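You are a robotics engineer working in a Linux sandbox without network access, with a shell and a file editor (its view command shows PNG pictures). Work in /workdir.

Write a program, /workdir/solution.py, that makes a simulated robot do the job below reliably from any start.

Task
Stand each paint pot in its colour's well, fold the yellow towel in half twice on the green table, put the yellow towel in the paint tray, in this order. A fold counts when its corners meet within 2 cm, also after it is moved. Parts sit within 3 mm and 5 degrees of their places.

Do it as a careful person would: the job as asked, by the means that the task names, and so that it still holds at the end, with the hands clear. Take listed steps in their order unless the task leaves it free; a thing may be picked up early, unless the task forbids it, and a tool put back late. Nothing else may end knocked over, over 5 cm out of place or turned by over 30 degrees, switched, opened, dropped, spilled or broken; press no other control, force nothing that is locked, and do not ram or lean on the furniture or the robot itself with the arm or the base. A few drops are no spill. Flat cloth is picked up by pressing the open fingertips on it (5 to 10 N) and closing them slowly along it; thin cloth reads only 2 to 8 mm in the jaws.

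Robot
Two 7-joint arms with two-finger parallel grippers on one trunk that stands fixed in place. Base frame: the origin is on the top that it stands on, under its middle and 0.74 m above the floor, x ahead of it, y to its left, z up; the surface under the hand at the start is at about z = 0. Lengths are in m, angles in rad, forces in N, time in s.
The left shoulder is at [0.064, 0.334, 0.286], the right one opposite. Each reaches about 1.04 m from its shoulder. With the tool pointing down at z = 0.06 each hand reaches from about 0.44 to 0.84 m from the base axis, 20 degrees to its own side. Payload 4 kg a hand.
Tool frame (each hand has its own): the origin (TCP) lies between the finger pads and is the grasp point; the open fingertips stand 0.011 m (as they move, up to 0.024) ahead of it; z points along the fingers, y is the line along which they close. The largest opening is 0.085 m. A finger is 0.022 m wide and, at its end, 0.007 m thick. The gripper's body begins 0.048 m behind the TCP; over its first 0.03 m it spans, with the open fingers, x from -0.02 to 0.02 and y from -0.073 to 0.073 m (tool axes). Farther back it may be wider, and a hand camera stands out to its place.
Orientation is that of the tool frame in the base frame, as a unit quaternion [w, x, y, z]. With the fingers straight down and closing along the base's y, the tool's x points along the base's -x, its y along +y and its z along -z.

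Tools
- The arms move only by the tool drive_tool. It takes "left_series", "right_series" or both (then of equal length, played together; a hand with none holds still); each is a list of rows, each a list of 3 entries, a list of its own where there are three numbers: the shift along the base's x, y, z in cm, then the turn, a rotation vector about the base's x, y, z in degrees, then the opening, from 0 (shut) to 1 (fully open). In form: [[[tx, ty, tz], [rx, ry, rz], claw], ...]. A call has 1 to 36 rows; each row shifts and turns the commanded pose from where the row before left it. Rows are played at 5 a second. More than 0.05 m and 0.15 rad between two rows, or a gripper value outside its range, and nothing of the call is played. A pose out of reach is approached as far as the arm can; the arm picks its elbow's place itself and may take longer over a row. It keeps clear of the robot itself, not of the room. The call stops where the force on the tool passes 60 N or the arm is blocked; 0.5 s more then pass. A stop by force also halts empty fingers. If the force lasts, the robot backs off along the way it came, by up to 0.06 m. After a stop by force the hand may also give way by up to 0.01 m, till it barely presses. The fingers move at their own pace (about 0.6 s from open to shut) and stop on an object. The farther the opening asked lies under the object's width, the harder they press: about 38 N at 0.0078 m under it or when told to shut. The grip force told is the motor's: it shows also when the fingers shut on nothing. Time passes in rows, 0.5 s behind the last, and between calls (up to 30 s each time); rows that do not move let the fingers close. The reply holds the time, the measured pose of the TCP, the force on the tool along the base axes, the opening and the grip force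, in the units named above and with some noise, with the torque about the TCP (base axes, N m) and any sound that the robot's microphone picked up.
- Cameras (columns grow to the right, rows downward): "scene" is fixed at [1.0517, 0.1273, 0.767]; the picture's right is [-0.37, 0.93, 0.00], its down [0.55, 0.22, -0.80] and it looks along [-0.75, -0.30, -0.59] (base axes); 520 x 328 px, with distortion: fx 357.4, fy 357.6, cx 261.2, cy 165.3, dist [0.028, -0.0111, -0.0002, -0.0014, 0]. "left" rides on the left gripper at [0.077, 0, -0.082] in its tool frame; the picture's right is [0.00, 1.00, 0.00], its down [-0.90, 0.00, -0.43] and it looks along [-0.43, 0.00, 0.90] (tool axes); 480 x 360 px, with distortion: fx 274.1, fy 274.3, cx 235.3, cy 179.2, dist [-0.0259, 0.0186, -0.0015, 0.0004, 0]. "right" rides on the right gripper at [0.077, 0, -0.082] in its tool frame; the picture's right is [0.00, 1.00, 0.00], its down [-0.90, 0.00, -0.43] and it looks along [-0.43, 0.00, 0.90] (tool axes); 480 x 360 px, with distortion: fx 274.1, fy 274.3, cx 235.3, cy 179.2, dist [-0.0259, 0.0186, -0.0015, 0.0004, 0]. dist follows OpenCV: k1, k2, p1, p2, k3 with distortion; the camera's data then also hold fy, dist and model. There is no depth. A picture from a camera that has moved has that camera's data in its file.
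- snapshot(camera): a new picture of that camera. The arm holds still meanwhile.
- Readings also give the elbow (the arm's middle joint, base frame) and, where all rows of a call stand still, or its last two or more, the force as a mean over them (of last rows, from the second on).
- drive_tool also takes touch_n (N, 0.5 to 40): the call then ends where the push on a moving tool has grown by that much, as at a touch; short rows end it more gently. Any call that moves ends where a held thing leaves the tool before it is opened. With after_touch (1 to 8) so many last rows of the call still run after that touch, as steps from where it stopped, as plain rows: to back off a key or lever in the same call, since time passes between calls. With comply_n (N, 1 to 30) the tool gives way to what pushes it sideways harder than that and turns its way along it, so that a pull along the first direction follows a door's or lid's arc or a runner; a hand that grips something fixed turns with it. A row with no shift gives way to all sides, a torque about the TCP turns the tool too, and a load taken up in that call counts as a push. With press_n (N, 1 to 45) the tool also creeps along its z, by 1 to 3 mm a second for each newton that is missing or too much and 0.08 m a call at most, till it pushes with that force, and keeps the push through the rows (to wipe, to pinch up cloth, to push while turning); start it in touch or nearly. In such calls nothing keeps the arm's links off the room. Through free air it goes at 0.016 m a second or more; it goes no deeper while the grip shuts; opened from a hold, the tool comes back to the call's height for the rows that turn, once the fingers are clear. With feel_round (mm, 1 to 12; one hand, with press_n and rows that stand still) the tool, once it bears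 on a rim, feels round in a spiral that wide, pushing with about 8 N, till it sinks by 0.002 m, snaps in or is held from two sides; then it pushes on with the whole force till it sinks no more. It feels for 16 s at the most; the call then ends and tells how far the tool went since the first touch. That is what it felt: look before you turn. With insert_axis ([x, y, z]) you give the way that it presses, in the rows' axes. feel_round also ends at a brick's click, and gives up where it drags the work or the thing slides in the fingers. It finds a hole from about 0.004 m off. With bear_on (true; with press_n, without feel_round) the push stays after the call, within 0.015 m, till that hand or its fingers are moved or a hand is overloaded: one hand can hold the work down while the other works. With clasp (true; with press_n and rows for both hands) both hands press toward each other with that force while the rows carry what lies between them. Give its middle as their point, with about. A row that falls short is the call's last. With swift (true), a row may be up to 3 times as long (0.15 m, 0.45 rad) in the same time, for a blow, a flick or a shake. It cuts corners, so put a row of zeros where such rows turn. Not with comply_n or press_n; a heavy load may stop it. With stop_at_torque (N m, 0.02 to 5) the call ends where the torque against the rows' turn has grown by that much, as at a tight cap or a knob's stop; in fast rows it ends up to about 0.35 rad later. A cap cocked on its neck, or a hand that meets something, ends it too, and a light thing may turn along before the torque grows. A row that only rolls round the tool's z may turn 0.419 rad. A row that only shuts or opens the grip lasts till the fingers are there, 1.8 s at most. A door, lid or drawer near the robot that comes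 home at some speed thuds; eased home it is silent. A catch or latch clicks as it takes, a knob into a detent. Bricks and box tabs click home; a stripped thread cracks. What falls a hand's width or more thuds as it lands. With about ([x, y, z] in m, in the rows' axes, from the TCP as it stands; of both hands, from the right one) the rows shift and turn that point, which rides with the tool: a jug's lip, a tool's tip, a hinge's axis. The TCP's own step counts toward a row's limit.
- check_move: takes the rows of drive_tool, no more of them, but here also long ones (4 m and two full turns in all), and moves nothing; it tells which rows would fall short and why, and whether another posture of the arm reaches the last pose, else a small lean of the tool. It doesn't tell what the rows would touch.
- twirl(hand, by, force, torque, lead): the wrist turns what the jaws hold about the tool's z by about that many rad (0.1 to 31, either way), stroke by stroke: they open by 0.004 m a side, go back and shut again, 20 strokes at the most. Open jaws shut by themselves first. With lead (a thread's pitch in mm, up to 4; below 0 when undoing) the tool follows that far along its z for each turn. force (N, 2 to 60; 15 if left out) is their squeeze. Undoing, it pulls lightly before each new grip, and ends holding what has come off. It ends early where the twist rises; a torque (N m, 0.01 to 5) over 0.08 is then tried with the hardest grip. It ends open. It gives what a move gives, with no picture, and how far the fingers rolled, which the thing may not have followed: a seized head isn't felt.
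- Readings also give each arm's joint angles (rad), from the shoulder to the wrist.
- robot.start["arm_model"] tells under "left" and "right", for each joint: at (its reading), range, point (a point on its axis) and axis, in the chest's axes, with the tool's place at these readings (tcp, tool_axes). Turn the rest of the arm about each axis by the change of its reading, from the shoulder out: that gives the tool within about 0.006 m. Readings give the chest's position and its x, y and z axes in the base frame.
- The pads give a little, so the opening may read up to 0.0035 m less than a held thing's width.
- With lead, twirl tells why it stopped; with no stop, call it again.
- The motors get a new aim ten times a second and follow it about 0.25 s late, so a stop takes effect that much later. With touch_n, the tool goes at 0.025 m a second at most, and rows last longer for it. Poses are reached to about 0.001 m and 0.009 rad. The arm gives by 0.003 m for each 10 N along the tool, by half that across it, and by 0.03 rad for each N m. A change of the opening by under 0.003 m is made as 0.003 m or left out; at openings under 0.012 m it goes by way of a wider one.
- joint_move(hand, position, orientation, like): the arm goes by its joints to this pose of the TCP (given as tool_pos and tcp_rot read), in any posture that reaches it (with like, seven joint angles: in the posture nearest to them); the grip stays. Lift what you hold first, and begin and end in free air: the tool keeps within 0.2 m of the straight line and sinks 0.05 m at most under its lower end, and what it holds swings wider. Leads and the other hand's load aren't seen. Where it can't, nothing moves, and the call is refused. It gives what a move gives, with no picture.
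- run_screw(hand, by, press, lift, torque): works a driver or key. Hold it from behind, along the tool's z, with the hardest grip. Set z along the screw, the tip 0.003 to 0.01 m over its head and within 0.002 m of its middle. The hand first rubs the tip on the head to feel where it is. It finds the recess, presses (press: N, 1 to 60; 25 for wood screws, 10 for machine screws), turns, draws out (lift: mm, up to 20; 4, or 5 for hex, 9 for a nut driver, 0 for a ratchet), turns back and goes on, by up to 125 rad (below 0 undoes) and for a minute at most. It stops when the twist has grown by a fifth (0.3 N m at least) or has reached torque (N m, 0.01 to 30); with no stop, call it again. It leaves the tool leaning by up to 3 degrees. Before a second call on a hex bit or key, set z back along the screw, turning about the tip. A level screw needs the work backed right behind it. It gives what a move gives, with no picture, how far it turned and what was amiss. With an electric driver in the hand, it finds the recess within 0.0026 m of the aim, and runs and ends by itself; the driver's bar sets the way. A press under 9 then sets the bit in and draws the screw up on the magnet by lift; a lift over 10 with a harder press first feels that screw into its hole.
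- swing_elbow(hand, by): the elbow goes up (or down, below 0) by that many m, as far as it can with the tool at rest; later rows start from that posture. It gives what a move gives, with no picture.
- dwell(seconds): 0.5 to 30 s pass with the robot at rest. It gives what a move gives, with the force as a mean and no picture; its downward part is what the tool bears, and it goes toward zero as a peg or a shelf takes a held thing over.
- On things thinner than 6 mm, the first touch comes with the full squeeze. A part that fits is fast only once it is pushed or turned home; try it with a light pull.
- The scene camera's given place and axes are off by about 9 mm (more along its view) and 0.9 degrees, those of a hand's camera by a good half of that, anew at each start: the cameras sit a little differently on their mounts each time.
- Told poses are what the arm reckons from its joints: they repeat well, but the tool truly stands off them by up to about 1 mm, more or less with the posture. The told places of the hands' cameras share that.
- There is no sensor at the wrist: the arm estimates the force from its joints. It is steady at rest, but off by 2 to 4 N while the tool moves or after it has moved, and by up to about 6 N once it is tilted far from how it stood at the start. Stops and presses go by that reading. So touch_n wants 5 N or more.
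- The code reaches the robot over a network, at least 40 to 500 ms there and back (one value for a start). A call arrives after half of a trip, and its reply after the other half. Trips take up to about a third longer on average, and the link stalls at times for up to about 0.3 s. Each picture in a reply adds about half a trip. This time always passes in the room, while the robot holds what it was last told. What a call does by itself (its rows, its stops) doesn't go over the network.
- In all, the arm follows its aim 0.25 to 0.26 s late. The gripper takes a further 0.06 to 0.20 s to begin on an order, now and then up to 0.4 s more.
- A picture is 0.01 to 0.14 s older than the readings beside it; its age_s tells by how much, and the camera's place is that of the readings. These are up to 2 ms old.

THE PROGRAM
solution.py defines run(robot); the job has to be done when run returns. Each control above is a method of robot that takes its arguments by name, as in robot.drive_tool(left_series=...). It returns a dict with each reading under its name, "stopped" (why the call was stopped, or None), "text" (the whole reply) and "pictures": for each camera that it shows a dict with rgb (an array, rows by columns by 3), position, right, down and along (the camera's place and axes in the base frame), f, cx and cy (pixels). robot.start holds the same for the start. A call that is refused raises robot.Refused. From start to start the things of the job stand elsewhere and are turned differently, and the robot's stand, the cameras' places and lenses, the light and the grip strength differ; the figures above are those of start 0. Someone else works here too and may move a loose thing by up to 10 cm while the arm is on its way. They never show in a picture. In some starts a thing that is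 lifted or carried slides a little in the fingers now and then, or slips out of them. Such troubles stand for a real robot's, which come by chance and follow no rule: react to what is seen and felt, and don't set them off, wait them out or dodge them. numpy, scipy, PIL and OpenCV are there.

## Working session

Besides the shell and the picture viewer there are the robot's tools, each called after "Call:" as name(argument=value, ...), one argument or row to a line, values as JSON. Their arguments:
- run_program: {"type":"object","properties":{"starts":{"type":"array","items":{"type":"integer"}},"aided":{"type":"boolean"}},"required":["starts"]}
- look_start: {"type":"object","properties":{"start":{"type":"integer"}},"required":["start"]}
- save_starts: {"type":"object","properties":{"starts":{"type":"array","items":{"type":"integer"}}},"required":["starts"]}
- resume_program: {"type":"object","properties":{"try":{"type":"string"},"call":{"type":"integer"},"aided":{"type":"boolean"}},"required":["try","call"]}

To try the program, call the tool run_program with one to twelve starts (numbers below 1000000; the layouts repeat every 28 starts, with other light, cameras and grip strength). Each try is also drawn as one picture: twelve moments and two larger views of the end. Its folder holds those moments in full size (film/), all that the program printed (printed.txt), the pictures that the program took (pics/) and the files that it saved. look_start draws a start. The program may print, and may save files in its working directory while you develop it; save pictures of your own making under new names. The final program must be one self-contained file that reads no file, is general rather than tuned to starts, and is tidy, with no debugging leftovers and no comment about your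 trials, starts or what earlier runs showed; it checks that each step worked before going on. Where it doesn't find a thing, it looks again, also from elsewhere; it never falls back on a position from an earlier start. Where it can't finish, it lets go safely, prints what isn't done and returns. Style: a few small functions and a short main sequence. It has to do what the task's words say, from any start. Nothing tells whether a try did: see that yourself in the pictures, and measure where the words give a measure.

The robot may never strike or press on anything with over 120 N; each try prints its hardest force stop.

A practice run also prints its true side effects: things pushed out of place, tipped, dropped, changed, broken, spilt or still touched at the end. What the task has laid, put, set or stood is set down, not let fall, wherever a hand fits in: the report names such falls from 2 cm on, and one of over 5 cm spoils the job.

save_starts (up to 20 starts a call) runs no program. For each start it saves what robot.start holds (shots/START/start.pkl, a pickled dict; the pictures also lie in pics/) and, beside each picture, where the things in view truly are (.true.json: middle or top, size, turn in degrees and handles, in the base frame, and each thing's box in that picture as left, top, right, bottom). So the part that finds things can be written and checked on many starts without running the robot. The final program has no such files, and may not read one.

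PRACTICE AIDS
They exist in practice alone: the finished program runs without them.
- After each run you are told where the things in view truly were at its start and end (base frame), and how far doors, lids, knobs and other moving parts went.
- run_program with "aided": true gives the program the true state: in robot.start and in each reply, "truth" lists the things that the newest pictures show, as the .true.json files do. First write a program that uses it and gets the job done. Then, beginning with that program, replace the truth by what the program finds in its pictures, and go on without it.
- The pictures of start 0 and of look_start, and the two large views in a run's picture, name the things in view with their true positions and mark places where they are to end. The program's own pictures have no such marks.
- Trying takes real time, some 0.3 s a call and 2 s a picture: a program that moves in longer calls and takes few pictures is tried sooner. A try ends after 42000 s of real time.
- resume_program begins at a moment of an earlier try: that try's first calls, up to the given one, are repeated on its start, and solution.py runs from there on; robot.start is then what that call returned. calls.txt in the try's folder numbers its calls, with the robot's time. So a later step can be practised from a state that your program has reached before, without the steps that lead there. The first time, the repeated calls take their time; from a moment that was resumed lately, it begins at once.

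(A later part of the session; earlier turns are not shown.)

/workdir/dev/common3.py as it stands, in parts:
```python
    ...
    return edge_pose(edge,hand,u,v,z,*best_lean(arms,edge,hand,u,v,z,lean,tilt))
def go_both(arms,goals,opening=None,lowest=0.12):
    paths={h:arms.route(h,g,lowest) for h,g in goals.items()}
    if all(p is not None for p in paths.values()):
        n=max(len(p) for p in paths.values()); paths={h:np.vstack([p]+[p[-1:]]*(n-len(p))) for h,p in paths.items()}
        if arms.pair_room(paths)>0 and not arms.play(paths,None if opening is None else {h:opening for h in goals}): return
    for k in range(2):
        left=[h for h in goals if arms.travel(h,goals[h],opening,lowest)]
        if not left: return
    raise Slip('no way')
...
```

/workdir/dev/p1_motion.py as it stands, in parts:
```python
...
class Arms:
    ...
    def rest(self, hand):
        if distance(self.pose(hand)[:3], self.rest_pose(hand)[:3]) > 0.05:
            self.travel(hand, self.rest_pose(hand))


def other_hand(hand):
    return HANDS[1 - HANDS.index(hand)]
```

```bash
cd /workdir; cat > /tmp/patch.py <<'EOF'
s=open('dev/common3.py').read()
s=s.replace("def go_both(arms,goals,opening=None,lowest=0.12):\n","def go_both(arms,goals,opening=None,lowest=0.12):\n    if len(goals)==1: arms.rest(other_hand(list(goals)[0]))\n")
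open('dev/common3.py','w').write(s)
EOF
python3 /tmp/patch.py; cat dev/p1_motion.py dev/devlog.py dev/common.py dev/common3.py dev/exp10.py > solution.py; python3 dev/fake10.py 1 9 15 27 24 3 5 10 14 22 25 8
```

```text
1 clock 181.99999999999972
SCOOP left lean 25 tilt -8 over 0.02;SCOOP right lean 25 tilt 0 over 0.02;TURN ['right'] 1;SCOOP right lean 25 tilt 0 over 0.025;SCOOP right lean 25 tilt 0 over 0.025;TRAY 0.0 [[0.0, 0.0, 0.0], [0.0, 0.0, 0.0], [0.0, 0.0, 0.0],;
9 clock 179.29999999999976
SCOOP left lean 25 tilt -8 over 0.02;SCOOP right lean 25 tilt 0 over 0.02;TURN ('left', 'right') 1;SCOOP right lean 25 tilt 0 over 0.025;SCOOP right lean 25 tilt 0 over 0.025;TRAY 0.0 [[0.0, 0.0, 0.0], [0.0, 0.0, 0.0], [0.0, 0.0, 0.0],;
15 clock 170.49999999999986
SCOOP left lean 36 tilt -20 over 0.02;SCOOP right lean 36 tilt 0 over 0.02;TIGHT left 2 3 [  0.5   -0.09   0.   282.08 -16.06 -37.71] [;TIGHT right 2 3 [ 0.5  -0.46 -0.   90.    0.   36.  ] [ 0.02;TURN ('left', 'right') 1;SCOOP right lean 36 tilt 0 over 0.025;TIGHT right 2 3 [ 0.51 -0.18 -0.   90.    0.   36.  ] [ 0.02;SCOOP right lean 36 tilt 0 over 0.025;TIGHT right 2 3 [ 0.51 -0.18  0.   90.    0.   36.  ] [ 0.02;TRAY 0.0 [[0.0, 0.0, 0.0], [0.0, 0.0, 0.0], [0.0, 0.0, 0.0],;
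27 clock 193.19999999999968
SCOOP left lean 36 tilt -20 over 0.02;SCOOP right lean 36 tilt 0 over 0.02;TIGHT left 2 3 [  0.5   -0.09   0.   282.08 -16.06 -37.71] [;TIGHT right 2 3 [ 0.5  -0.46 -0.   90.    0.   36.  ] [ 0.02;TURN ['right'] 1;SCOOP right lean 36 tilt 0 over 0.025;TIGHT right 2 3 [ 0.51 -0.18 -0.   90.    0.   36.  ] [ 0.02;SCOOP right lean 36 tilt 0 over 0.025;TIGHT right 2 3 [ 0.51 -0.15  0.   90.    0.   36.  ] [ 0.02;TRAY 0.0 [[0.0, 0.0, 0.0], [0.0, 0.0, 0.0], [0.0, 0.0, 0.0],;
24 clock 168.69999999999987
SCOOP left lean 25 tilt 0 over 0.02;SCOOP right lean 25 tilt 0 over 0.02;TURN ('left', 'right') 1;SCOOP left lean 25 tilt -12 over 0.025;SCOOP right lean 25 tilt -12 over 0.025;SCOOP left lean 25 tilt 0 over 0.025;TRAY 0.0 [[0.0, 0.0, 0.0], [0.0, 0.0, 0.0], [0.0, 0.0, 0.0],;
3 clock 181.79999999999978
SCOOP left lean 25 tilt -8 over 0.02;SCOOP right lean 25 tilt 0 over 0.02;TURN ('left', 'right') 1;SCOOP left lean 25 tilt -12 over 0.025;SCOOP right lean 25 tilt -12 over 0.025;SCOOP right lean 25 tilt 0 over 0.025;TRAY 0.0 [[0.0, 0.0, 0.0], [0.0, 0.0, 0.0], [0.0, 0.0, 0.0],;
5 clock 184.89999999999972
SCOOP left lean 36 tilt -20 over 0.02;SCOOP right lean 36 tilt 0 over 0.02;TIGHT left 2 3 [  0.5   -0.09   0.   282.08 -16.06 -37.71] [;TIGHT right 2 3 [ 0.5  -0.46 -0.   90.    0.   36.  ] [ 0.02;TURN ['right'] 1;SCOOP left lean 36 tilt -24 over 0.025;SCOOP right lean 36 tilt -12 over 0.025;TIGHT left 2 3 [  0.51  -0.11   0.   284.67 -19.21 -38.5 ] [;TIGHT right 2 3 [ 0.51 -0.24  0.   82.88 -9.68 36.6 ] [ 0.02;SCOOP right lean 36 tilt 0 over 0.025;TIGHT right 2 3 [ 0.51 -0.18  0.   90.    0.   36.  ] [ 0.02;TRAY 0.0 [[0.0, 0.0, 0.0], [0.0, 0.0, 0.0], [0.0, 0.0, 0.0],;
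10 clock 180.5999999999998
SCOOP left lean 36 tilt -20 over 0.02;SCOOP right lean 36 tilt 0 over 0.02;TIGHT left 2 3 [  0.5   -0.09   0.   282.08 -16.06 -37.71] [;TIGHT right 2 3 [ 0.5  -0.46 -0.   90.    0.   36.  ] [ 0.02;TURN ('left', 'right') 1;SCOOP left lean 36 tilt -24 over 0.025;SCOOP right lean 36 tilt -12 over 0.025;TIGHT left 2 3 [  0.51  -0.11   0.   284.67 -19.21 -38.5 ] [;TIGHT right 2 3 [ 0.51 -0.24  0.   82.88 -9.68 36.6 ] [ 0.02;SCOOP right lean 36 tilt 0 over 0.025;TIGHT right 2 3 [ 0.51 -0.15  0.   90.    0.   36.  ] [ 0.02;TRAY 0.0 [[0.0, 0.0, 0.0], [0.0, 0.0, 0.0], [0.0, 0.0, 0.0],;
14 clock 186.09999999999974
SCOOP left lean 25 tilt -8 over 0.02;SCOOP right lean 25 tilt 0 over 0.02;TURN ('left', 'right') 1;SCOOP right lean 25 tilt 0 over 0.025;SCOOP right lean 25 tilt 0 over 0.025;TRAY 0.0 [[0.0, 0.0, 0.0], [0.0, 0.0, 0.0], [0.0, 0.0, 0.0],;
22 clock 199.79999999999967
SCOOP left lean 25 tilt -8 over 0.02;SCOOP right lean 25 tilt 0 over 0.02;TURN ['right'] 1;SCOOP right lean 25 tilt 0 over 0.025;SCOOP right lean 25 tilt 0 over 0.025;TRAY 0.0 [[0.0, 0.0, 0.0], [0.0, 0.0, 0.0], [0.0, 0.0, 0.0],;
25 clock 195.0999999999997
SCOOP left lean 36 tilt -20 over 0.02;SCOOP right lean 36 tilt 0 over 0.02;TIGHT left 2 3 [  0.5   -0.09   0.   282.08 -16.06 -37.71] [;TIGHT right 2 3 [ 0.5  -0.46 -0.   90.    0.   36.  ] [ 0.02;TURN ('left', 'right') 1;SCOOP right lean 36 tilt 0 over 0.025;TIGHT right 2 3 [ 0.51 -0.18 -0.   90.    0.   36.  ] [ 0.02;SCOOP right lean 36 tilt 0 over 0.025;TIGHT right 2 3 [ 0.51 -0.18  0.   90.    0.   36.  ] [ 0.02;TRAY 0.0 [[0.0, 0.0, 0.0], [0.0, 0.0, 0.0], [0.0, 0.0, 0.0],;
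8 clock 179.2999999999998
SCOOP left lean 36 tilt 0 over 0.02;SCOOP right lean 36 tilt 0 over 0.02;TIGHT left 2 3 [  0.5    0.23  -0.   270.     0.   -36.  ] [;TIGHT right 2 3 [ 0.5  -0.14 -0.   90.    0.   36.  ] [ 0.02;TURN ('left', 'right') 1;SCOOP left lean 36 tilt -4 over 0.025;TIGHT left 2 3 [  0.51   0.04   0.   272.35  -3.24 -36.07] [;SCOOP left lean 36 tilt 0 over 0.025;TIGHT left 2 3 [  0.51   0.07   0.   270.     0.   -36.  ] [;TRAY 0.0 [[0.0, 0.0, 0.0], [0.0, 0.0, 0.0], [0.0, 0.0, 0.0],;
```

Call:
run_program(
  starts=[1,9,15,27,24,3,5,10,14,22,25,8],
  aided=true,
)

```text
start 1: the program ran to its end; ended at 232 s after 139 calls; force stops 0; side effects: none; picture: runs/015_start1/film.png
truly, at the start (base frame, m): yellow paint pot middle [0.449, -0.435, 0.024], turned -30.0 degrees; orange paint pot middle [0.24, -0.523, 0.024], turned 116.0 degrees; red paint pot middle [0.236, -0.662, 0.024], turned 3.0 degrees; pink paint pot middle [0.328, -0.601, 0.024], turned 136.0 degrees; purple paint pot middle [0.445, -0.72, 0.024], turned -179.0 degrees; blue paint pot middle [0.256, -0.385, 0.024], turned 142.0 degrees; teal paint pot middle [0.12, -0.574, 0.024], turned -56.0 degrees; green paint pot middle [0.351, -0.737, 0.024], turned 108.0 degrees; black paint pot middle [0.165, -0.727, 0.024], turned -89.0 degrees; yellow towel middle [0.243, -0.219, 0.021], its own corners [[0.277, -0.342, 0.001], [0.295, -0.209, 0.001], [0.166, -0.125, 0.001], [0.218, -0.331, 0.001]], 26% lying open; paint tray top [0.286, 0.135, 0.005], turned 90.0 degrees; folded orange shirt middle [0.279, -1.07, 0.031], turned 91.0 degrees; folded orange shirt middle [0.276, -1.074, 0.01], turned 89.0 degrees; paint tray middle [0.286, 0.11, 0.013],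 turned 90.0 degrees
truly, at the end (base frame, m): yellow paint pot middle [0.442, -0.64, 0.024], turned -30.0 degrees; orange paint pot middle [0.381, -0.64, 0.024], turned 116.0 degrees; red paint pot middle [0.236, -0.662, 0.024], turned 3.0 degrees; pink paint pot middle [0.328, -0.601, 0.024], turned 136.0 degrees; purple paint pot middle [0.445, -0.72, 0.024], turned -179.0 degrees; blue paint pot middle [0.321, -0.69, 0.024], turned 142.0 degrees; teal paint pot middle [0.12, -0.574, 0.024], turned -56.0 degrees; green paint pot middle [0.351, -0.737, 0.024], turned 108.0 degrees; black paint pot middle [0.165, -0.727, 0.024], turned -89.0 degrees; yellow towel middle [0.384, -0.162, 0.007], its own corners [[0.501, -0.278, 0.001], [0.468, -0.055, 0.003], [0.47, -0.045, 0.002], [0.488, -0.283, 0.001]], 39% lying open; green table top [0.151, -0.2, 0.0], turned -90.0 degrees; paint tray top [0.288, 0.174, 0.005], turned 92.0 degrees; paint tray middle [0.289, 0.149, 0.013], turned 92.0 degrees

start 9: the program ran to its end; ended at 134 s after 75 calls; force stops 0; side effects: none; picture: runs/015_start9/film.png
truly, at the start (base frame, m): yellow paint pot middle [0.381, -0.569, 0.024], turned 129.0 degrees; orange paint pot middle [0.265, -0.616, 0.024], turned -10.0 degrees; red paint pot middle [0.264, -0.401, 0.024], turned 143.0 degrees; pink paint pot middle [0.137, -0.543, 0.024], turned 122.0 degrees; purple paint pot middle [0.381, -0.733, 0.024], turned -64.0 degrees; blue paint pot middle [0.153, -0.705, 0.024], turned 39.0 degrees; teal paint pot middle [0.364, -0.637, 0.024], turned 113.0 degrees; green paint pot middle [0.148, -0.432, 0.024], turned 10.0 degrees; black paint pot middle [0.027, -0.553, 0.024], turned 95.0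 degrees; yellow towel middle [0.204, -0.199, 0.022], its own corners [[0.194, -0.337, 0.001], [0.252, -0.198, 0.001], [0.155, -0.095, 0.001], [0.127, -0.241, 0.001]], 22% lying open; paint tray top [0.286, 0.135, 0.005], turned 90.0 degrees; paint tray middle [0.286, 0.11, 0.013], turned 90.0 degrees
truly, at the end (base frame, m): yellow paint pot middle [0.441, -0.64, 0.024], turned 129.0 degrees; orange paint pot middle [0.265, -0.616, 0.024], turned -10.0 degrees; red paint pot middle [0.262, -0.69, 0.024], turned 143.0 degrees; pink paint pot middle [0.137, -0.543, 0.024], turned 122.0 degrees; purple paint pot middle [0.381, -0.733, 0.024], turned -64.0 degrees; blue paint pot middle [0.153, -0.705, 0.024], turned 39.0 degrees; teal paint pot middle [0.364, -0.637, 0.024], turned 113.0 degrees; green paint pot middle [0.202, -0.64, 0.024], turned 40.0 degrees; black paint pot middle [0.027, -0.553, 0.024], turned 95.0 degrees; yellow towel middle [0.387, -0.244, -0.001], its own corners [[0.517, -0.432, -0.035], [0.519, -0.071, -0.017], [0.231, -0.087, 0.001], [0.249, -0.439, 0.001]], 90% lying open; green table top [0.151, -0.2, 0.0], turned -90.0 degrees; paint tray top [0.286, 0.135, 0.005], turned 90.0 degrees; paint tray middle [0.286, 0.11, 0.013], turned 90.0 degrees
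not flat

start 15: the program ran to its end; ended at 111 s after 68 calls; force stops 0; side effects: none; picture: runs/015_start15/film.png
truly, at the start (base frame, m): yellow paint pot middle [0.317, -0.434, 0.024], turned 69.0 degrees; orange paint pot middle [0.144, -0.506, 0.024], turned 111.0 degrees; red paint pot middle [0.34, -0.521, 0.024], turned 62.0 degrees; pink paint pot middle [0.033, -0.429, 0.024], turned -97.0 degrees; purple paint pot middle [0.299, -0.651, 0.024], turned 166.0 degrees; blue paint pot middle [0.36, -0.582, 0.024], turned -98.0 degrees; teal paint pot middle [0.072, -0.574, 0.024], turned -1.0 degrees; green paint pot middle [0.194, -0.614, 0.024], turned 19.0 degrees; black paint pot middle [0.112, -0.651, 0.024], turned 96.0 degrees; yellow towel middle [0.251, -0.197, 0.02], its own corners [[0.212, -0.323, 0.001], [0.312, -0.217, 0.001], [0.255, -0.065, 0.001], [0.129, -0.248, 0.001]], 29% lying open; green table top [0.151, -0.2, 0.0], turned -90.0 degrees; paint tray top [0.286, 0.135, 0.005], turned 90.0 degrees; paint tray middle [0.286, 0.11, 0.013], turned 90.0 degrees; folded orange shirt middle [0.279, -1.07, 0.031], turned 91.0 degrees; folded orange shirt middle [0.276, -1.074, 0.01], turned 89.0 degrees
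truly, at the end (base frame, m): yellow paint pot middle [0.441, -0.64, 0.024], turned 68.0 degrees; orange paint pot middle [0.144, -0.506, 0.024], turned 111.0 degrees; red paint pot middle [0.381, -0.69, 0.024], turned 63.0 degrees; pink paint pot middle [0.033, -0.429, 0.024], turned -97.0 degrees; purple paint pot middle [0.299, -0.651, 0.024], turned 166.0 degrees; blue paint pot middle [0.339, -0.643, 0.024], turned -97.0 degrees; teal paint pot middle [0.072, -0.574, 0.024], turned -1.0 degrees; green paint pot middle [0.194, -0.614, 0.024], turned 19.0 degrees; black paint pot middle [0.112, -0.651, 0.024], turned 96.0 degrees; yellow towel middle [0.367, -0.258, 0.001], its own corners [[0.518, -0.45, -0.008], [0.508, -0.093, 0.001], [0.212, -0.1, 0.001], [0.226, -0.451, 0.001]], 94% lying open; green table top [0.151, -0.2, 0.0], turned -90.0 degrees; paint tray middle [0.286, 0.11, 0.013], turned 90.0 degrees
not flat

start 27: the program ran to its end; ended at 100 s after 57 calls; force stops 0; side effects: none; picture: runs/015_start27/film.png
truly, at the start (base frame, m): yellow paint pot middle [0.246, -0.743, 0.024], turned 103.0 degrees; orange paint pot middle [0.134, -0.61, 0.024], turned -173.0 degrees; red paint pot middle [0.474, -0.562, 0.024], turned -29.0 degrees; pink paint pot middle [0.186, -0.689, 0.024], turned -163.0 degrees; purple paint pot middle [0.407, -0.448, 0.024], turned 71.0 degrees; blue paint pot middle [0.041, -0.505, 0.024], turned 72.0 degrees; teal paint pot middle [0.15, -0.35, 0.024], turned 74.0 degrees; green paint pot middle [0.217, -0.564, 0.024], turned -30.0 degrees; black paint pot middle [0.301, -0.572, 0.024], turned 126.0 degrees; yellow towel middle [0.245, -0.243, 0.025], its own corners [[0.186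, -0.343, 0.001], [0.29, -0.253, 0.001], [0.253, -0.119, 0.001], [0.113, -0.267, 0.001]], 23% lying open; green table top [0.151, -0.2, 0.0], turned -90.0 degrees; paint tray top [0.286, 0.135, 0.005], turned 90.0 degrees; paint tray middle [0.286, 0.11, 0.013], turned 90.0 degrees; folded orange shirt middle [0.279, -1.07, 0.031], turned 91.0 degrees
truly, at the end (base frame, m): yellow paint pot middle [0.246, -0.743, 0.024], turned 103.0 degrees; orange paint pot middle [0.134, -0.61, 0.024], turned -173.0 degrees; red paint pot middle [0.441, -0.64, 0.024], turned -28.0 degrees; pink paint pot middle [0.186, -0.689, 0.024], turned -163.0 degrees; purple paint pot middle [0.26, -0.64, 0.024], turned 71.0 degrees; blue paint pot middle [0.041, -0.505, 0.024], turned 72.0 degrees; teal paint pot middle [0.381, -0.689, 0.024], turned 90.0 degrees; green paint pot middle [0.32, -0.64, 0.024], turned -30.0 degrees; black paint pot middle [0.301, -0.572, 0.024], turned 126.0 degrees; yellow towel middle [0.345, -0.175, 0.005], its own corners [[0.531, -0.162, -0.05], [0.343, -0.119, 0.001], [0.136, -0.119, 0.001], [0.353, -0.363, 0.001]], 56% lying open; green table top [0.151, -0.2, 0.0], turned -90.0 degrees; paint tray top [0.286, 0.135, 0.005], turned 90.0 degrees; paint tray middle [0.286, 0.11, 0.013], turned 90.0 degrees
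no stroke

start 24: the program ran to its end; ended at 223 s after 132 calls; force stops 0; side effects: none; picture: runs/015_start24/film.png
truly, at the start (base frame, m): yellow paint pot middle [0.082, -0.035, 0.024], turned -12.0 degrees; orange paint pot middle [0.159, -0.208, 0.024], turned 170.0 degrees; red paint pot middle [0.17, -0.108, 0.024], turned -161.0 degrees; pink paint pot middle [0.107, -0.136, 0.024], turned 37.0 degrees; purple paint pot middle [0.331, -0.345, 0.024], turned -150.0 degrees; blue paint pot middle [0.017, -0.126, 0.024], turned -130.0 degrees; teal paint pot middle [0.35, -0.235, 0.024], turned -105.0 degrees; green paint pot middle [0.141, -0.303, 0.024], turned -115.0 degrees; black paint pot middle [0.254, -0.042, 0.024], turned 83.0 degrees; yellow towel middle [0.215, 0.22, 0.021], its own corners [[0.182, 0.098, 0.001], [0.265, 0.205, 0.001], [0.209, 0.343, 0.001], [0.174, 0.138, 0.003]], 24% lying open; green table top [0.151, 0.2, 0.0], turned -90.0 degrees; paint tray top [0.286, 0.535, 0.005], turned 90.0 degrees; paint tray middle [0.286, 0.51, 0.013], turned 90.0 degrees
truly, at the end (base frame, m): yellow paint pot middle [0.082, -0.035, 0.024], turned -12.0 degrees; orange paint pot middle [0.442, -0.314, 0.024], turned 152.0 degrees; red paint pot middle [0.261, -0.37, 0.024], turned -175.0 degrees; pink paint pot middle [0.107, -0.136, 0.024], turned 37.0 degrees; purple paint pot middle [0.331, -0.345, 0.024], turned -150.0 degrees; blue paint pot middle [0.017, -0.126, 0.024], turned -130.0 degrees; teal paint pot middle [0.38, -0.32, 0.024], turned -106.0 degrees; green paint pot middle [0.141, -0.303, 0.024], turned -115.0 degrees; black paint pot middle [0.44, -0.369, 0.024], turned 82.0 degrees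; yellow towel middle [0.274, 0.555, 0.011], its own corners [[0.158, 0.61, 0.006], [0.286, 0.551, 0.01], [0.174, 0.603, 0.019], [0.167, 0.615, 0.007]], 27% lying open; green table top [0.151, 0.2, 0.0], turned -90.0 degrees; paint tray top [0.286, 0.535, 0.005], turned 90.0 degrees; paint tray middle [0.286, 0.51, 0.013], turned 90.0 degrees; folded orange shirt middle [0.279, -0.67, 0.031], turned 91.0 degrees; folded orange shirt middle [0.276, -0.674, 0.01], turned 89.0 degrees

start 3: the program ran to its end; ended at 274 s after 156 calls; force stops 0; side effects: none; picture: runs/015_start3/film.png
truly, at the start (base frame, m): yellow paint pot middle [0.438, -0.488, 0.024], turned -142.0 degrees; orange paint pot middle [0.264, -0.609, 0.024], turned -32.0 degrees; red paint pot middle [0.352, -0.596, 0.024], turned 91.0 degrees; pink paint pot middle [0.087, -0.505, 0.024], turned 115.0 degrees; purple paint pot middle [0.424, -0.589, 0.024], turned 55.0 degrees; blue paint pot middle [0.184, -0.558, 0.024], turned 179.0 degrees; teal paint pot middle [0.219, -0.426, 0.024], turned -169.0 degrees; green paint pot middle [0.335, -0.402, 0.024], turned 161.0 degrees; black paint pot middle [0.062, -0.598, 0.024], turned -78.0 degrees; yellow towel middle [0.228, -0.175, 0.022], its own corners [[0.235, -0.297, 0.001], [0.276, -0.164, 0.001], [0.188, -0.057, 0.001], [0.143, -0.253, 0.001]], 25% lying open; green table top [0.151, -0.2, 0.0], turned -90.0 degrees; paint tray top [0.286, 0.135, 0.005], turned 90.0 degrees; paint tray middle [0.286, 0.11, 0.013], turned 90.0 degrees; folded orange shirt middle [0.279, -1.07, 0.031], turned 91.0 degrees; folded orange shirt middle [0.276, -1.074, 0.01], turned 89.0 degrees
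truly, at the end (base frame, m): yellow paint pot middle [0.44, -0.691, 0.024], turned -141.0 degrees; orange paint pot middle [0.264, -0.609, 0.024], turned -32.0 degrees; red paint pot middle [0.352, -0.596, 0.024], turned 91.0 degrees; pink paint pot middle [0.087, -0.505, 0.024], turned 115.0 degrees; purple paint pot middle [0.424, -0.589, 0.024], turned 55.0 degrees; blue paint pot middle [0.321, -0.69, 0.024], turned 179.0 degrees; teal paint pot middle [0.201, -0.691, 0.024], turned -170.0 degrees; green paint pot middle [0.381, -0.69, 0.024], turned 158.0 degrees; black paint pot middle [0.062, -0.598, 0.024], turned -78.0 degrees; yellow towel middle [0.24, 0.147, 0.017], its own corners [[0.24, 0.23, 0.026], [0.22, 0.221, 0.035], [0.214, 0.168, 0.019], [0.225, 0.192, 0.033]], 23% lying open; green table top [0.151, -0.2, 0.0], turned -90.0 degrees; paint tray top [0.286, 0.135, 0.005], turned 90.0 degrees; paint tray middle [0.286, 0.11, 0.013], turned 90.0 degrees

start 5: the program ran to its end; ended at 124 s after 81 calls; force stops 0; side effects: none; picture: runs/015_start5/film.png
truly, at the start (base frame, m): yellow paint pot middle [0.369, -0.648, 0.024], turned 160.0 degrees; orange paint pot middle [0.358, -0.532, 0.024], turned 157.0 degrees; red paint pot middle [0.138, -0.622, 0.024], turned 101.0 degrees; pink paint pot middle [0.062, -0.524, 0.024], turned -138.0 degrees; purple paint pot middle [0.449, -0.59, 0.024], turned -146.0 degrees; blue paint pot middle [0.231, -0.624, 0.024], turned 47.0 degrees; teal paint pot middle [0.256, -0.389, 0.024], turned -82.0 degrees; green paint pot middle [0.241, -0.55, 0.024], turned 96.0 degrees; black paint pot middle [0.371, -0.439, 0.024], turned -137.0 degrees; yellow towel middle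 [0.283, -0.225, 0.023], its own corners [[0.27, -0.358, 0.001], [0.337, -0.225, 0.001], [0.255, -0.1, 0.001], [0.178, -0.272, 0.001]], 24% lying open; green table top [0.151, -0.2, 0.0], turned -90.0 degrees; paint tray top [0.286, 0.135, 0.005], turned 90.0 degrees; paint tray middle [0.286, 0.11, 0.013], turned 90.0 degrees
truly, at the end (base frame, m): yellow paint pot middle [0.369, -0.648, 0.024], turned 160.0 degrees; orange paint pot middle [0.44, -0.69, 0.024], turned 157.0 degrees; red paint pot middle [0.138, -0.622, 0.024], turned 101.0 degrees; pink paint pot middle [0.062, -0.524, 0.024], turned -138.0 degrees; purple paint pot middle [0.449, -0.59, 0.024], turned -146.0 degrees; blue paint pot middle [0.231, -0.624, 0.024], turned 47.0 degrees; teal paint pot middle [0.2, -0.692, 0.024], turned -81.0 degrees; green paint pot middle [0.32, -0.69, 0.024], turned 97.0 degrees; black paint pot middle [0.26, -0.691, 0.024], turned -136.0 degrees; yellow towel middle [0.37, -0.26, 0.001], its own corners [[0.518, -0.451, -0.01], [0.511, -0.095, 0.001], [0.215, -0.101, 0.001], [0.229, -0.457, 0.001]], 95% lying open; green table top [0.151, -0.2, 0.0], turned -90.0 degrees; paint tray top [0.286, 0.135, 0.005], turned 90.0 degrees; paint tray middle [0.286, 0.11, 0.013], turned 90.0 degrees
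not flat

start 10: the program ran to its end; ended at 171 s after 112 calls; force stops 0; side effects: tea towel is still touched; picture: runs/015_start10/film.png
truly, at the start (base frame, m): yellow paint pot middle [0.242, -0.597, 0.024], turned 34.0 degrees; orange paint pot middle [0.449, -0.527, 0.024], turned -44.0 degrees; red paint pot middle [0.449, -0.461, 0.024], turned 117.0 degrees; pink paint pot middle [0.343, -0.46, 0.024], turned 173.0 degrees; purple paint pot middle [0.181, -0.547, 0.024], turned 69.0 degrees; blue paint pot middle [0.123, -0.653, 0.024], turned -117.0 degrees; teal paint pot middle [0.41, -0.602, 0.024], turned -2.0 degrees; green paint pot middle [0.108, -0.434, 0.024], turned -154.0 degrees; black paint pot middle [0.393, -0.709, 0.024], turned -19.0 degrees; yellow towel middle [0.272, -0.275, 0.023], its own corners [[0.292, -0.394, 0.001], [0.327, -0.255, 0.001], [0.206, -0.165, 0.001], [0.199, -0.353, 0.001]], 26% lying open; green table top [0.151, -0.2, 0.0], turned -90.0 degrees; paint tray top [0.286, 0.135, 0.005], turned 90.0 degrees; paint tray middle [0.286, 0.11, 0.013], turned 90.0 degrees; folded orange shirt middle [0.279, -1.07, 0.031], turned 91.0 degrees; folded orange shirt middle [0.276, -1.074, 0.01], turned 89.0 degrees
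truly, at the end (base frame, m): yellow paint pot middle [0.242, -0.597, 0.024], turned 34.0 degrees; orange paint pot middle [0.322, -0.64, 0.024], turned -29.0 degrees; red paint pot middle [0.261, -0.691, 0.024], turned 116.0 degrees; pink paint pot middle [0.201, -0.69, 0.024], turned 172.0 degrees; purple paint pot middle [0.441, -0.69, 0.024], turned 68.0 degrees; blue paint pot middle [0.123, -0.653, 0.024], turned -117.0 degrees; teal paint pot middle [0.41, -0.602, 0.024], turned -2.0 degrees; green paint pot middle [0.108, -0.434, 0.024], turned -154.0 degrees; black paint pot middle [0.393, -0.709, 0.024], turned -19.0 degrees; yellow towel middle [0.337, -0.143, 0.006], its own corners [[0.507, -0.056, 0.001], [0.159, -0.082, 0.002], [0.14, -0.089, 0.001], [0.533, -0.089, -0.002]], 46% lying open; green table top [0.151, -0.2, 0.0], turned -90.0 degrees; paint tray top [0.286, 0.135, 0.005], turned 90.0 degrees; paint tray middle [0.286, 0.11, 0.013], turned 90.0 degrees
stopped in row 3 (left hand): the held thing left the tool; the commanded pose is now the measured one

start 14: the program ran to its end; ended at 114 s after 75 calls; force stops 0; side effects: none; picture: runs/015_start14/film.png
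truly, at the start (base frame, m): yellow paint pot middle [0.452, -0.594, 0.024], turned 26.0 degrees; orange paint pot middle [0.186, -0.423, 0.024], turned 129.0 degrees; red paint pot middle [0.444, -0.397, 0.024], turned 144.0 degrees; pink paint pot middle [0.119, -0.554, 0.024], turned 94.0 degrees; purple paint pot middle [0.19, -0.734, 0.024], turned -39.0 degrees; blue paint pot middle [0.341, -0.729, 0.024], turned -56.0 degrees; teal paint pot middle [0.242, -0.523, 0.024], turned -67.0 degrees; green paint pot middle [0.187, -0.584, 0.024], turned 85.0 degrees; black paint pot middle [0.455, -0.467, 0.024], turned 151.0 degrees; yellow towel middle [0.306, -0.305, 0.024], its own corners [[0.279, -0.43, 0.001], [0.346, -0.306, 0.001], [0.277, -0.188, 0.001], [0.213, -0.348, 0.001]], 21% lying open; green table top [0.151, -0.2, 0.0], turned -90.0 degrees; paint tray top [0.286, 0.135, 0.005], turned 90.0 degrees; paint tray middle [0.286, 0.11, 0.013], turned 90.0 degrees; folded orange shirt middle [0.279, -1.07, 0.031], turned 91.0 degrees; folded orange shirt middle [0.276, -1.074, 0.01], turned 89.0 degrees
truly, at the end (base frame, m): yellow paint pot middle [0.452, -0.594, 0.024], turned 26.0 degrees; orange paint pot middle [0.381, -0.64, 0.024], turned 130.0 degrees; red paint pot middle [0.26, -0.64, 0.024], turned 144.0 degrees; pink paint pot middle [0.119, -0.554, 0.024], turned 94.0 degrees; purple paint pot middle [0.19, -0.734, 0.024], turned -39.0 degrees; blue paint pot middle [0.341, -0.729, 0.024], turned -56.0 degrees; teal paint pot middle [0.441, -0.689, 0.024], turned -68.0 degrees; green paint pot middle [0.187, -0.584, 0.024], turned 85.0 degrees; black paint pot middle [0.32, -0.64, 0.024], turned 152.0 degrees; yellow towel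 middle [0.378, -0.248, 0.001], its own corners [[0.524, -0.43, -0.017], [0.512, -0.078, -0.001], [0.223, -0.102, 0.001], [0.242, -0.451, 0.001]], 91% lying open; green table top [0.151, -0.2, 0.0], turned -90.0 degrees; paint tray top [0.286, 0.135, 0.005], turned 90.0 degrees; paint tray middle [0.286, 0.11, 0.013], turned 90.0 degrees
not flat

start 22: the program ran to its end; ended at 245 s after 153 calls; force stops 0; side effects: none; picture: runs/015_start22/film.png
truly, at the start (base frame, m): yellow paint pot middle [0.149, -0.632, 0.024], turned -43.0 degrees; orange paint pot middle [0.228, -0.404, 0.024], turned -146.0 degrees; red paint pot middle [0.439, -0.585, 0.024], turned -108.0 degrees; pink paint pot middle [0.209, -0.709, 0.024], turned -97.0 degrees; purple paint pot middle [0.398, -0.404, 0.024], turned 159.0 degrees; blue paint pot middle [0.269, -0.654, 0.024], turned 156.0 degrees; teal paint pot middle [0.238, -0.47, 0.024], turned -63.0 degrees; green paint pot middle [0.324, -0.561, 0.024], turned 30.0 degrees; black paint pot middle [0.171, -0.559, 0.024], turned 133.0 degrees; yellow towel middle [0.213, -0.246, 0.022], its own corners [[0.248, -0.372, 0.001], [0.202, -0.223, 0.001], [0.161, -0.114, 0.001], [0.102, -0.241, 0.001]], 24% lying open; green table top [0.151, -0.2, 0.0], turned -90.0 degrees; paint tray top [0.286, 0.135, 0.005], turned 90.0 degrees; folded orange shirt middle [0.279, -1.07, 0.031], turned 91.0 degrees; folded orange shirt middle [0.276, -1.074, 0.01], turned 89.0 degrees; paint tray middle [0.286, 0.11, 0.013], turned 90.0 degrees
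truly, at the end (base frame, m): yellow paint pot middle [0.149, -0.632, 0.024], turned -43.0 degrees; orange paint pot middle [0.38, -0.64, 0.024], turned -146.0 degrees; red paint pot middle [0.439, -0.583, 0.024], turned -108.0 degrees; pink paint pot middle [0.209, -0.709, 0.024], turned -97.0 degrees; purple paint pot middle [0.442, -0.696, 0.024], turned 157.0 degrees; blue paint pot middle [0.269, -0.654, 0.024], turned 156.0 degrees; teal paint pot middle [0.322, -0.689, 0.024], turned -33.0 degrees; green paint pot middle [0.2, -0.639, 0.024], turned 30.0 degrees; black paint pot middle [0.441, -0.64, 0.024], turned 132.0 degrees; yellow towel middle [0.229, 0.078, 0.027], its own corners [[0.273, 0.058, 0.007], [0.205, 0.127, 0.059], [0.339, 0.062, 0.006], [0.214, 0.106, 0.006]], 15% lying open; green table top [0.151, -0.2, 0.0], turned -90.0 degrees; paint tray top [0.286, 0.135, 0.005], turned 90.0 degrees; paint tray middle [0.286, 0.11, 0.013], turned 90.0 degrees

start 25: the program ran to its end; ended at 259 s after 153 calls; force stops 0; side effects: none; picture: runs/015_start25/film.png
truly, at the start (base frame, m): yellow paint pot middle [0.424, -0.654, 0.024], turned -80.0 degrees; orange paint pot middle [0.397, -0.72, 0.024], turned -99.0 degrees; red paint pot middle [0.282, -0.555, 0.024], turned -147.0 degrees; pink paint pot middle [0.06, -0.521, 0.024], turned -56.0 degrees; purple paint pot middle [0.213, -0.511, 0.024], turned 84.0 degrees; blue paint pot middle [0.408, -0.423, 0.024], turned 71.0 degrees; teal paint pot middle [0.21, -0.597, 0.024], turned 20.0 degrees; green paint pot middle [0.381, -0.569, 0.024], turned -30.0 degrees; black paint pot middle [0.452, -0.488, 0.024], turned 127.0 degrees; yellow towel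 middle [0.323, -0.284, 0.022], its own corners [[0.32, -0.408, 0.001], [0.375, -0.277, 0.001], [0.283, -0.162, 0.001], [0.205, -0.342, 0.001]], 25% lying open; green table top [0.151, -0.2, 0.0], turned -90.0 degrees; paint tray top [0.286, 0.135, 0.005], turned 90.0 degrees; paint tray middle [0.286, 0.11, 0.013], turned 90.0 degrees; folded orange shirt middle [0.279, -1.07, 0.031], turned 91.0 degrees; folded orange shirt middle [0.276, -1.074, 0.01], turned 89.0 degrees
truly, at the end (base frame, m): yellow paint pot middle [0.424, -0.654, 0.024], turned -80.0 degrees; orange paint pot middle [0.397, -0.72, 0.024], turned -99.0 degrees; red paint pot middle [0.321, -0.633, 0.024], turned -147.0 degrees; pink paint pot middle [0.06, -0.521, 0.024], turned -56.0 degrees; purple paint pot middle [0.261, -0.696, 0.024], turned 100.0 degrees; blue paint pot middle [0.202, -0.69, 0.024], turned 71.0 degrees; teal paint pot middle [0.21, -0.597, 0.024], turned 20.0 degrees; green paint pot middle [0.26, -0.64, 0.024], turned -30.0 degrees; black paint pot middle [0.323, -0.69, 0.024], turned 127.0 degrees; yellow towel middle [0.243, 0.165, 0.013], its own corners [[0.142, 0.216, 0.006], [0.26, 0.199, 0.023], [0.244, 0.221, 0.022], [0.144, 0.218, 0.007]], 24% lying open; green table top [0.151, -0.2, 0.0], turned -90.0 degrees; paint tray top [0.286, 0.135, 0.005], turned 90.0 degrees; paint tray middle [0.286, 0.11, 0.013], turned 90.0 degrees

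start 8: the program ran to its end; ended at 206 s after 130 calls; force stops 0; side effects: none; picture: runs/015_start8/film.png
truly, at the start (base frame, m): yellow paint pot middle [0.36, -0.145, 0.024], turned 75.0 degrees; orange paint pot middle [0.361, -0.069, 0.024], turned -74.0 degrees; red paint pot middle [0.278, -0.28, 0.024], turned -17.0 degrees; pink paint pot middle [0.067, -0.169, 0.024], turned 170.0 degrees; purple paint pot middle [0.117, -0.235, 0.024], turned 124.0 degrees; blue paint pot middle [0.427, -0.254, 0.024], turned 131.0 degrees; teal paint pot middle [0.395, 0.039, 0.024], turned 90.0 degrees; green paint pot middle [0.103, -0.003, 0.024], turned -114.0 degrees; black paint pot middle [0.33, 0.014, 0.024], turned -32.0 degrees; yellow towel middle [0.325, 0.135, 0.023], its own corners [[0.292, 0.024, 0.001], [0.373, 0.123, 0.001], [0.312, 0.259, 0.001], [0.202, 0.066, 0.001]], 26% lying open; green table top [0.151, 0.2, 0.0], turned -90.0 degrees; paint tray top [0.286, 0.535, 0.005], turned 90.0 degrees; paint tray middle [0.286, 0.51, 0.013], turned 90.0 degrees
truly, at the end (base frame, m): yellow paint pot middle [0.381, -0.32, 0.024], turned 75.0 degrees; orange paint pot middle [0.44, -0.37, 0.024], turned -74.0 degrees; red paint pot middle [0.278, -0.28, 0.024], turned -17.0 degrees; pink paint pot middle [0.067, -0.169, 0.024], turned 170.0 degrees; purple paint pot middle [0.117, -0.235, 0.024], turned 124.0 degrees; blue paint pot middle [0.427, -0.254, 0.024], turned 131.0 degrees; teal paint pot middle [0.321, -0.37, 0.024], turned 90.0 degrees; green paint pot middle [0.103, -0.003, 0.024], turned -114.0 degrees; black paint pot middle [0.26, -0.372, 0.024], turned -29.0 degrees; yellow towel middle [0.23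, 0.588, 0.02], its own corners [[0.192, 0.544, 0.006], [0.306, 0.575, 0.027], [0.249, 0.593, 0.033], [0.144, 0.58, 0.014]], 19% lying open; green table top [0.151, 0.2, 0.0], turned -90.0 degrees; paint tray top [0.286, 0.535, 0.005], turned 90.0 degrees; paint tray middle [0.286, 0.51, 0.013], turned 90.0 degrees; folded orange shirt middle [0.279, -0.67, 0.031], turned 91.0 degrees; folded orange shirt middle [0.276, -0.674, 0.01], turned 89.0 degrees
```

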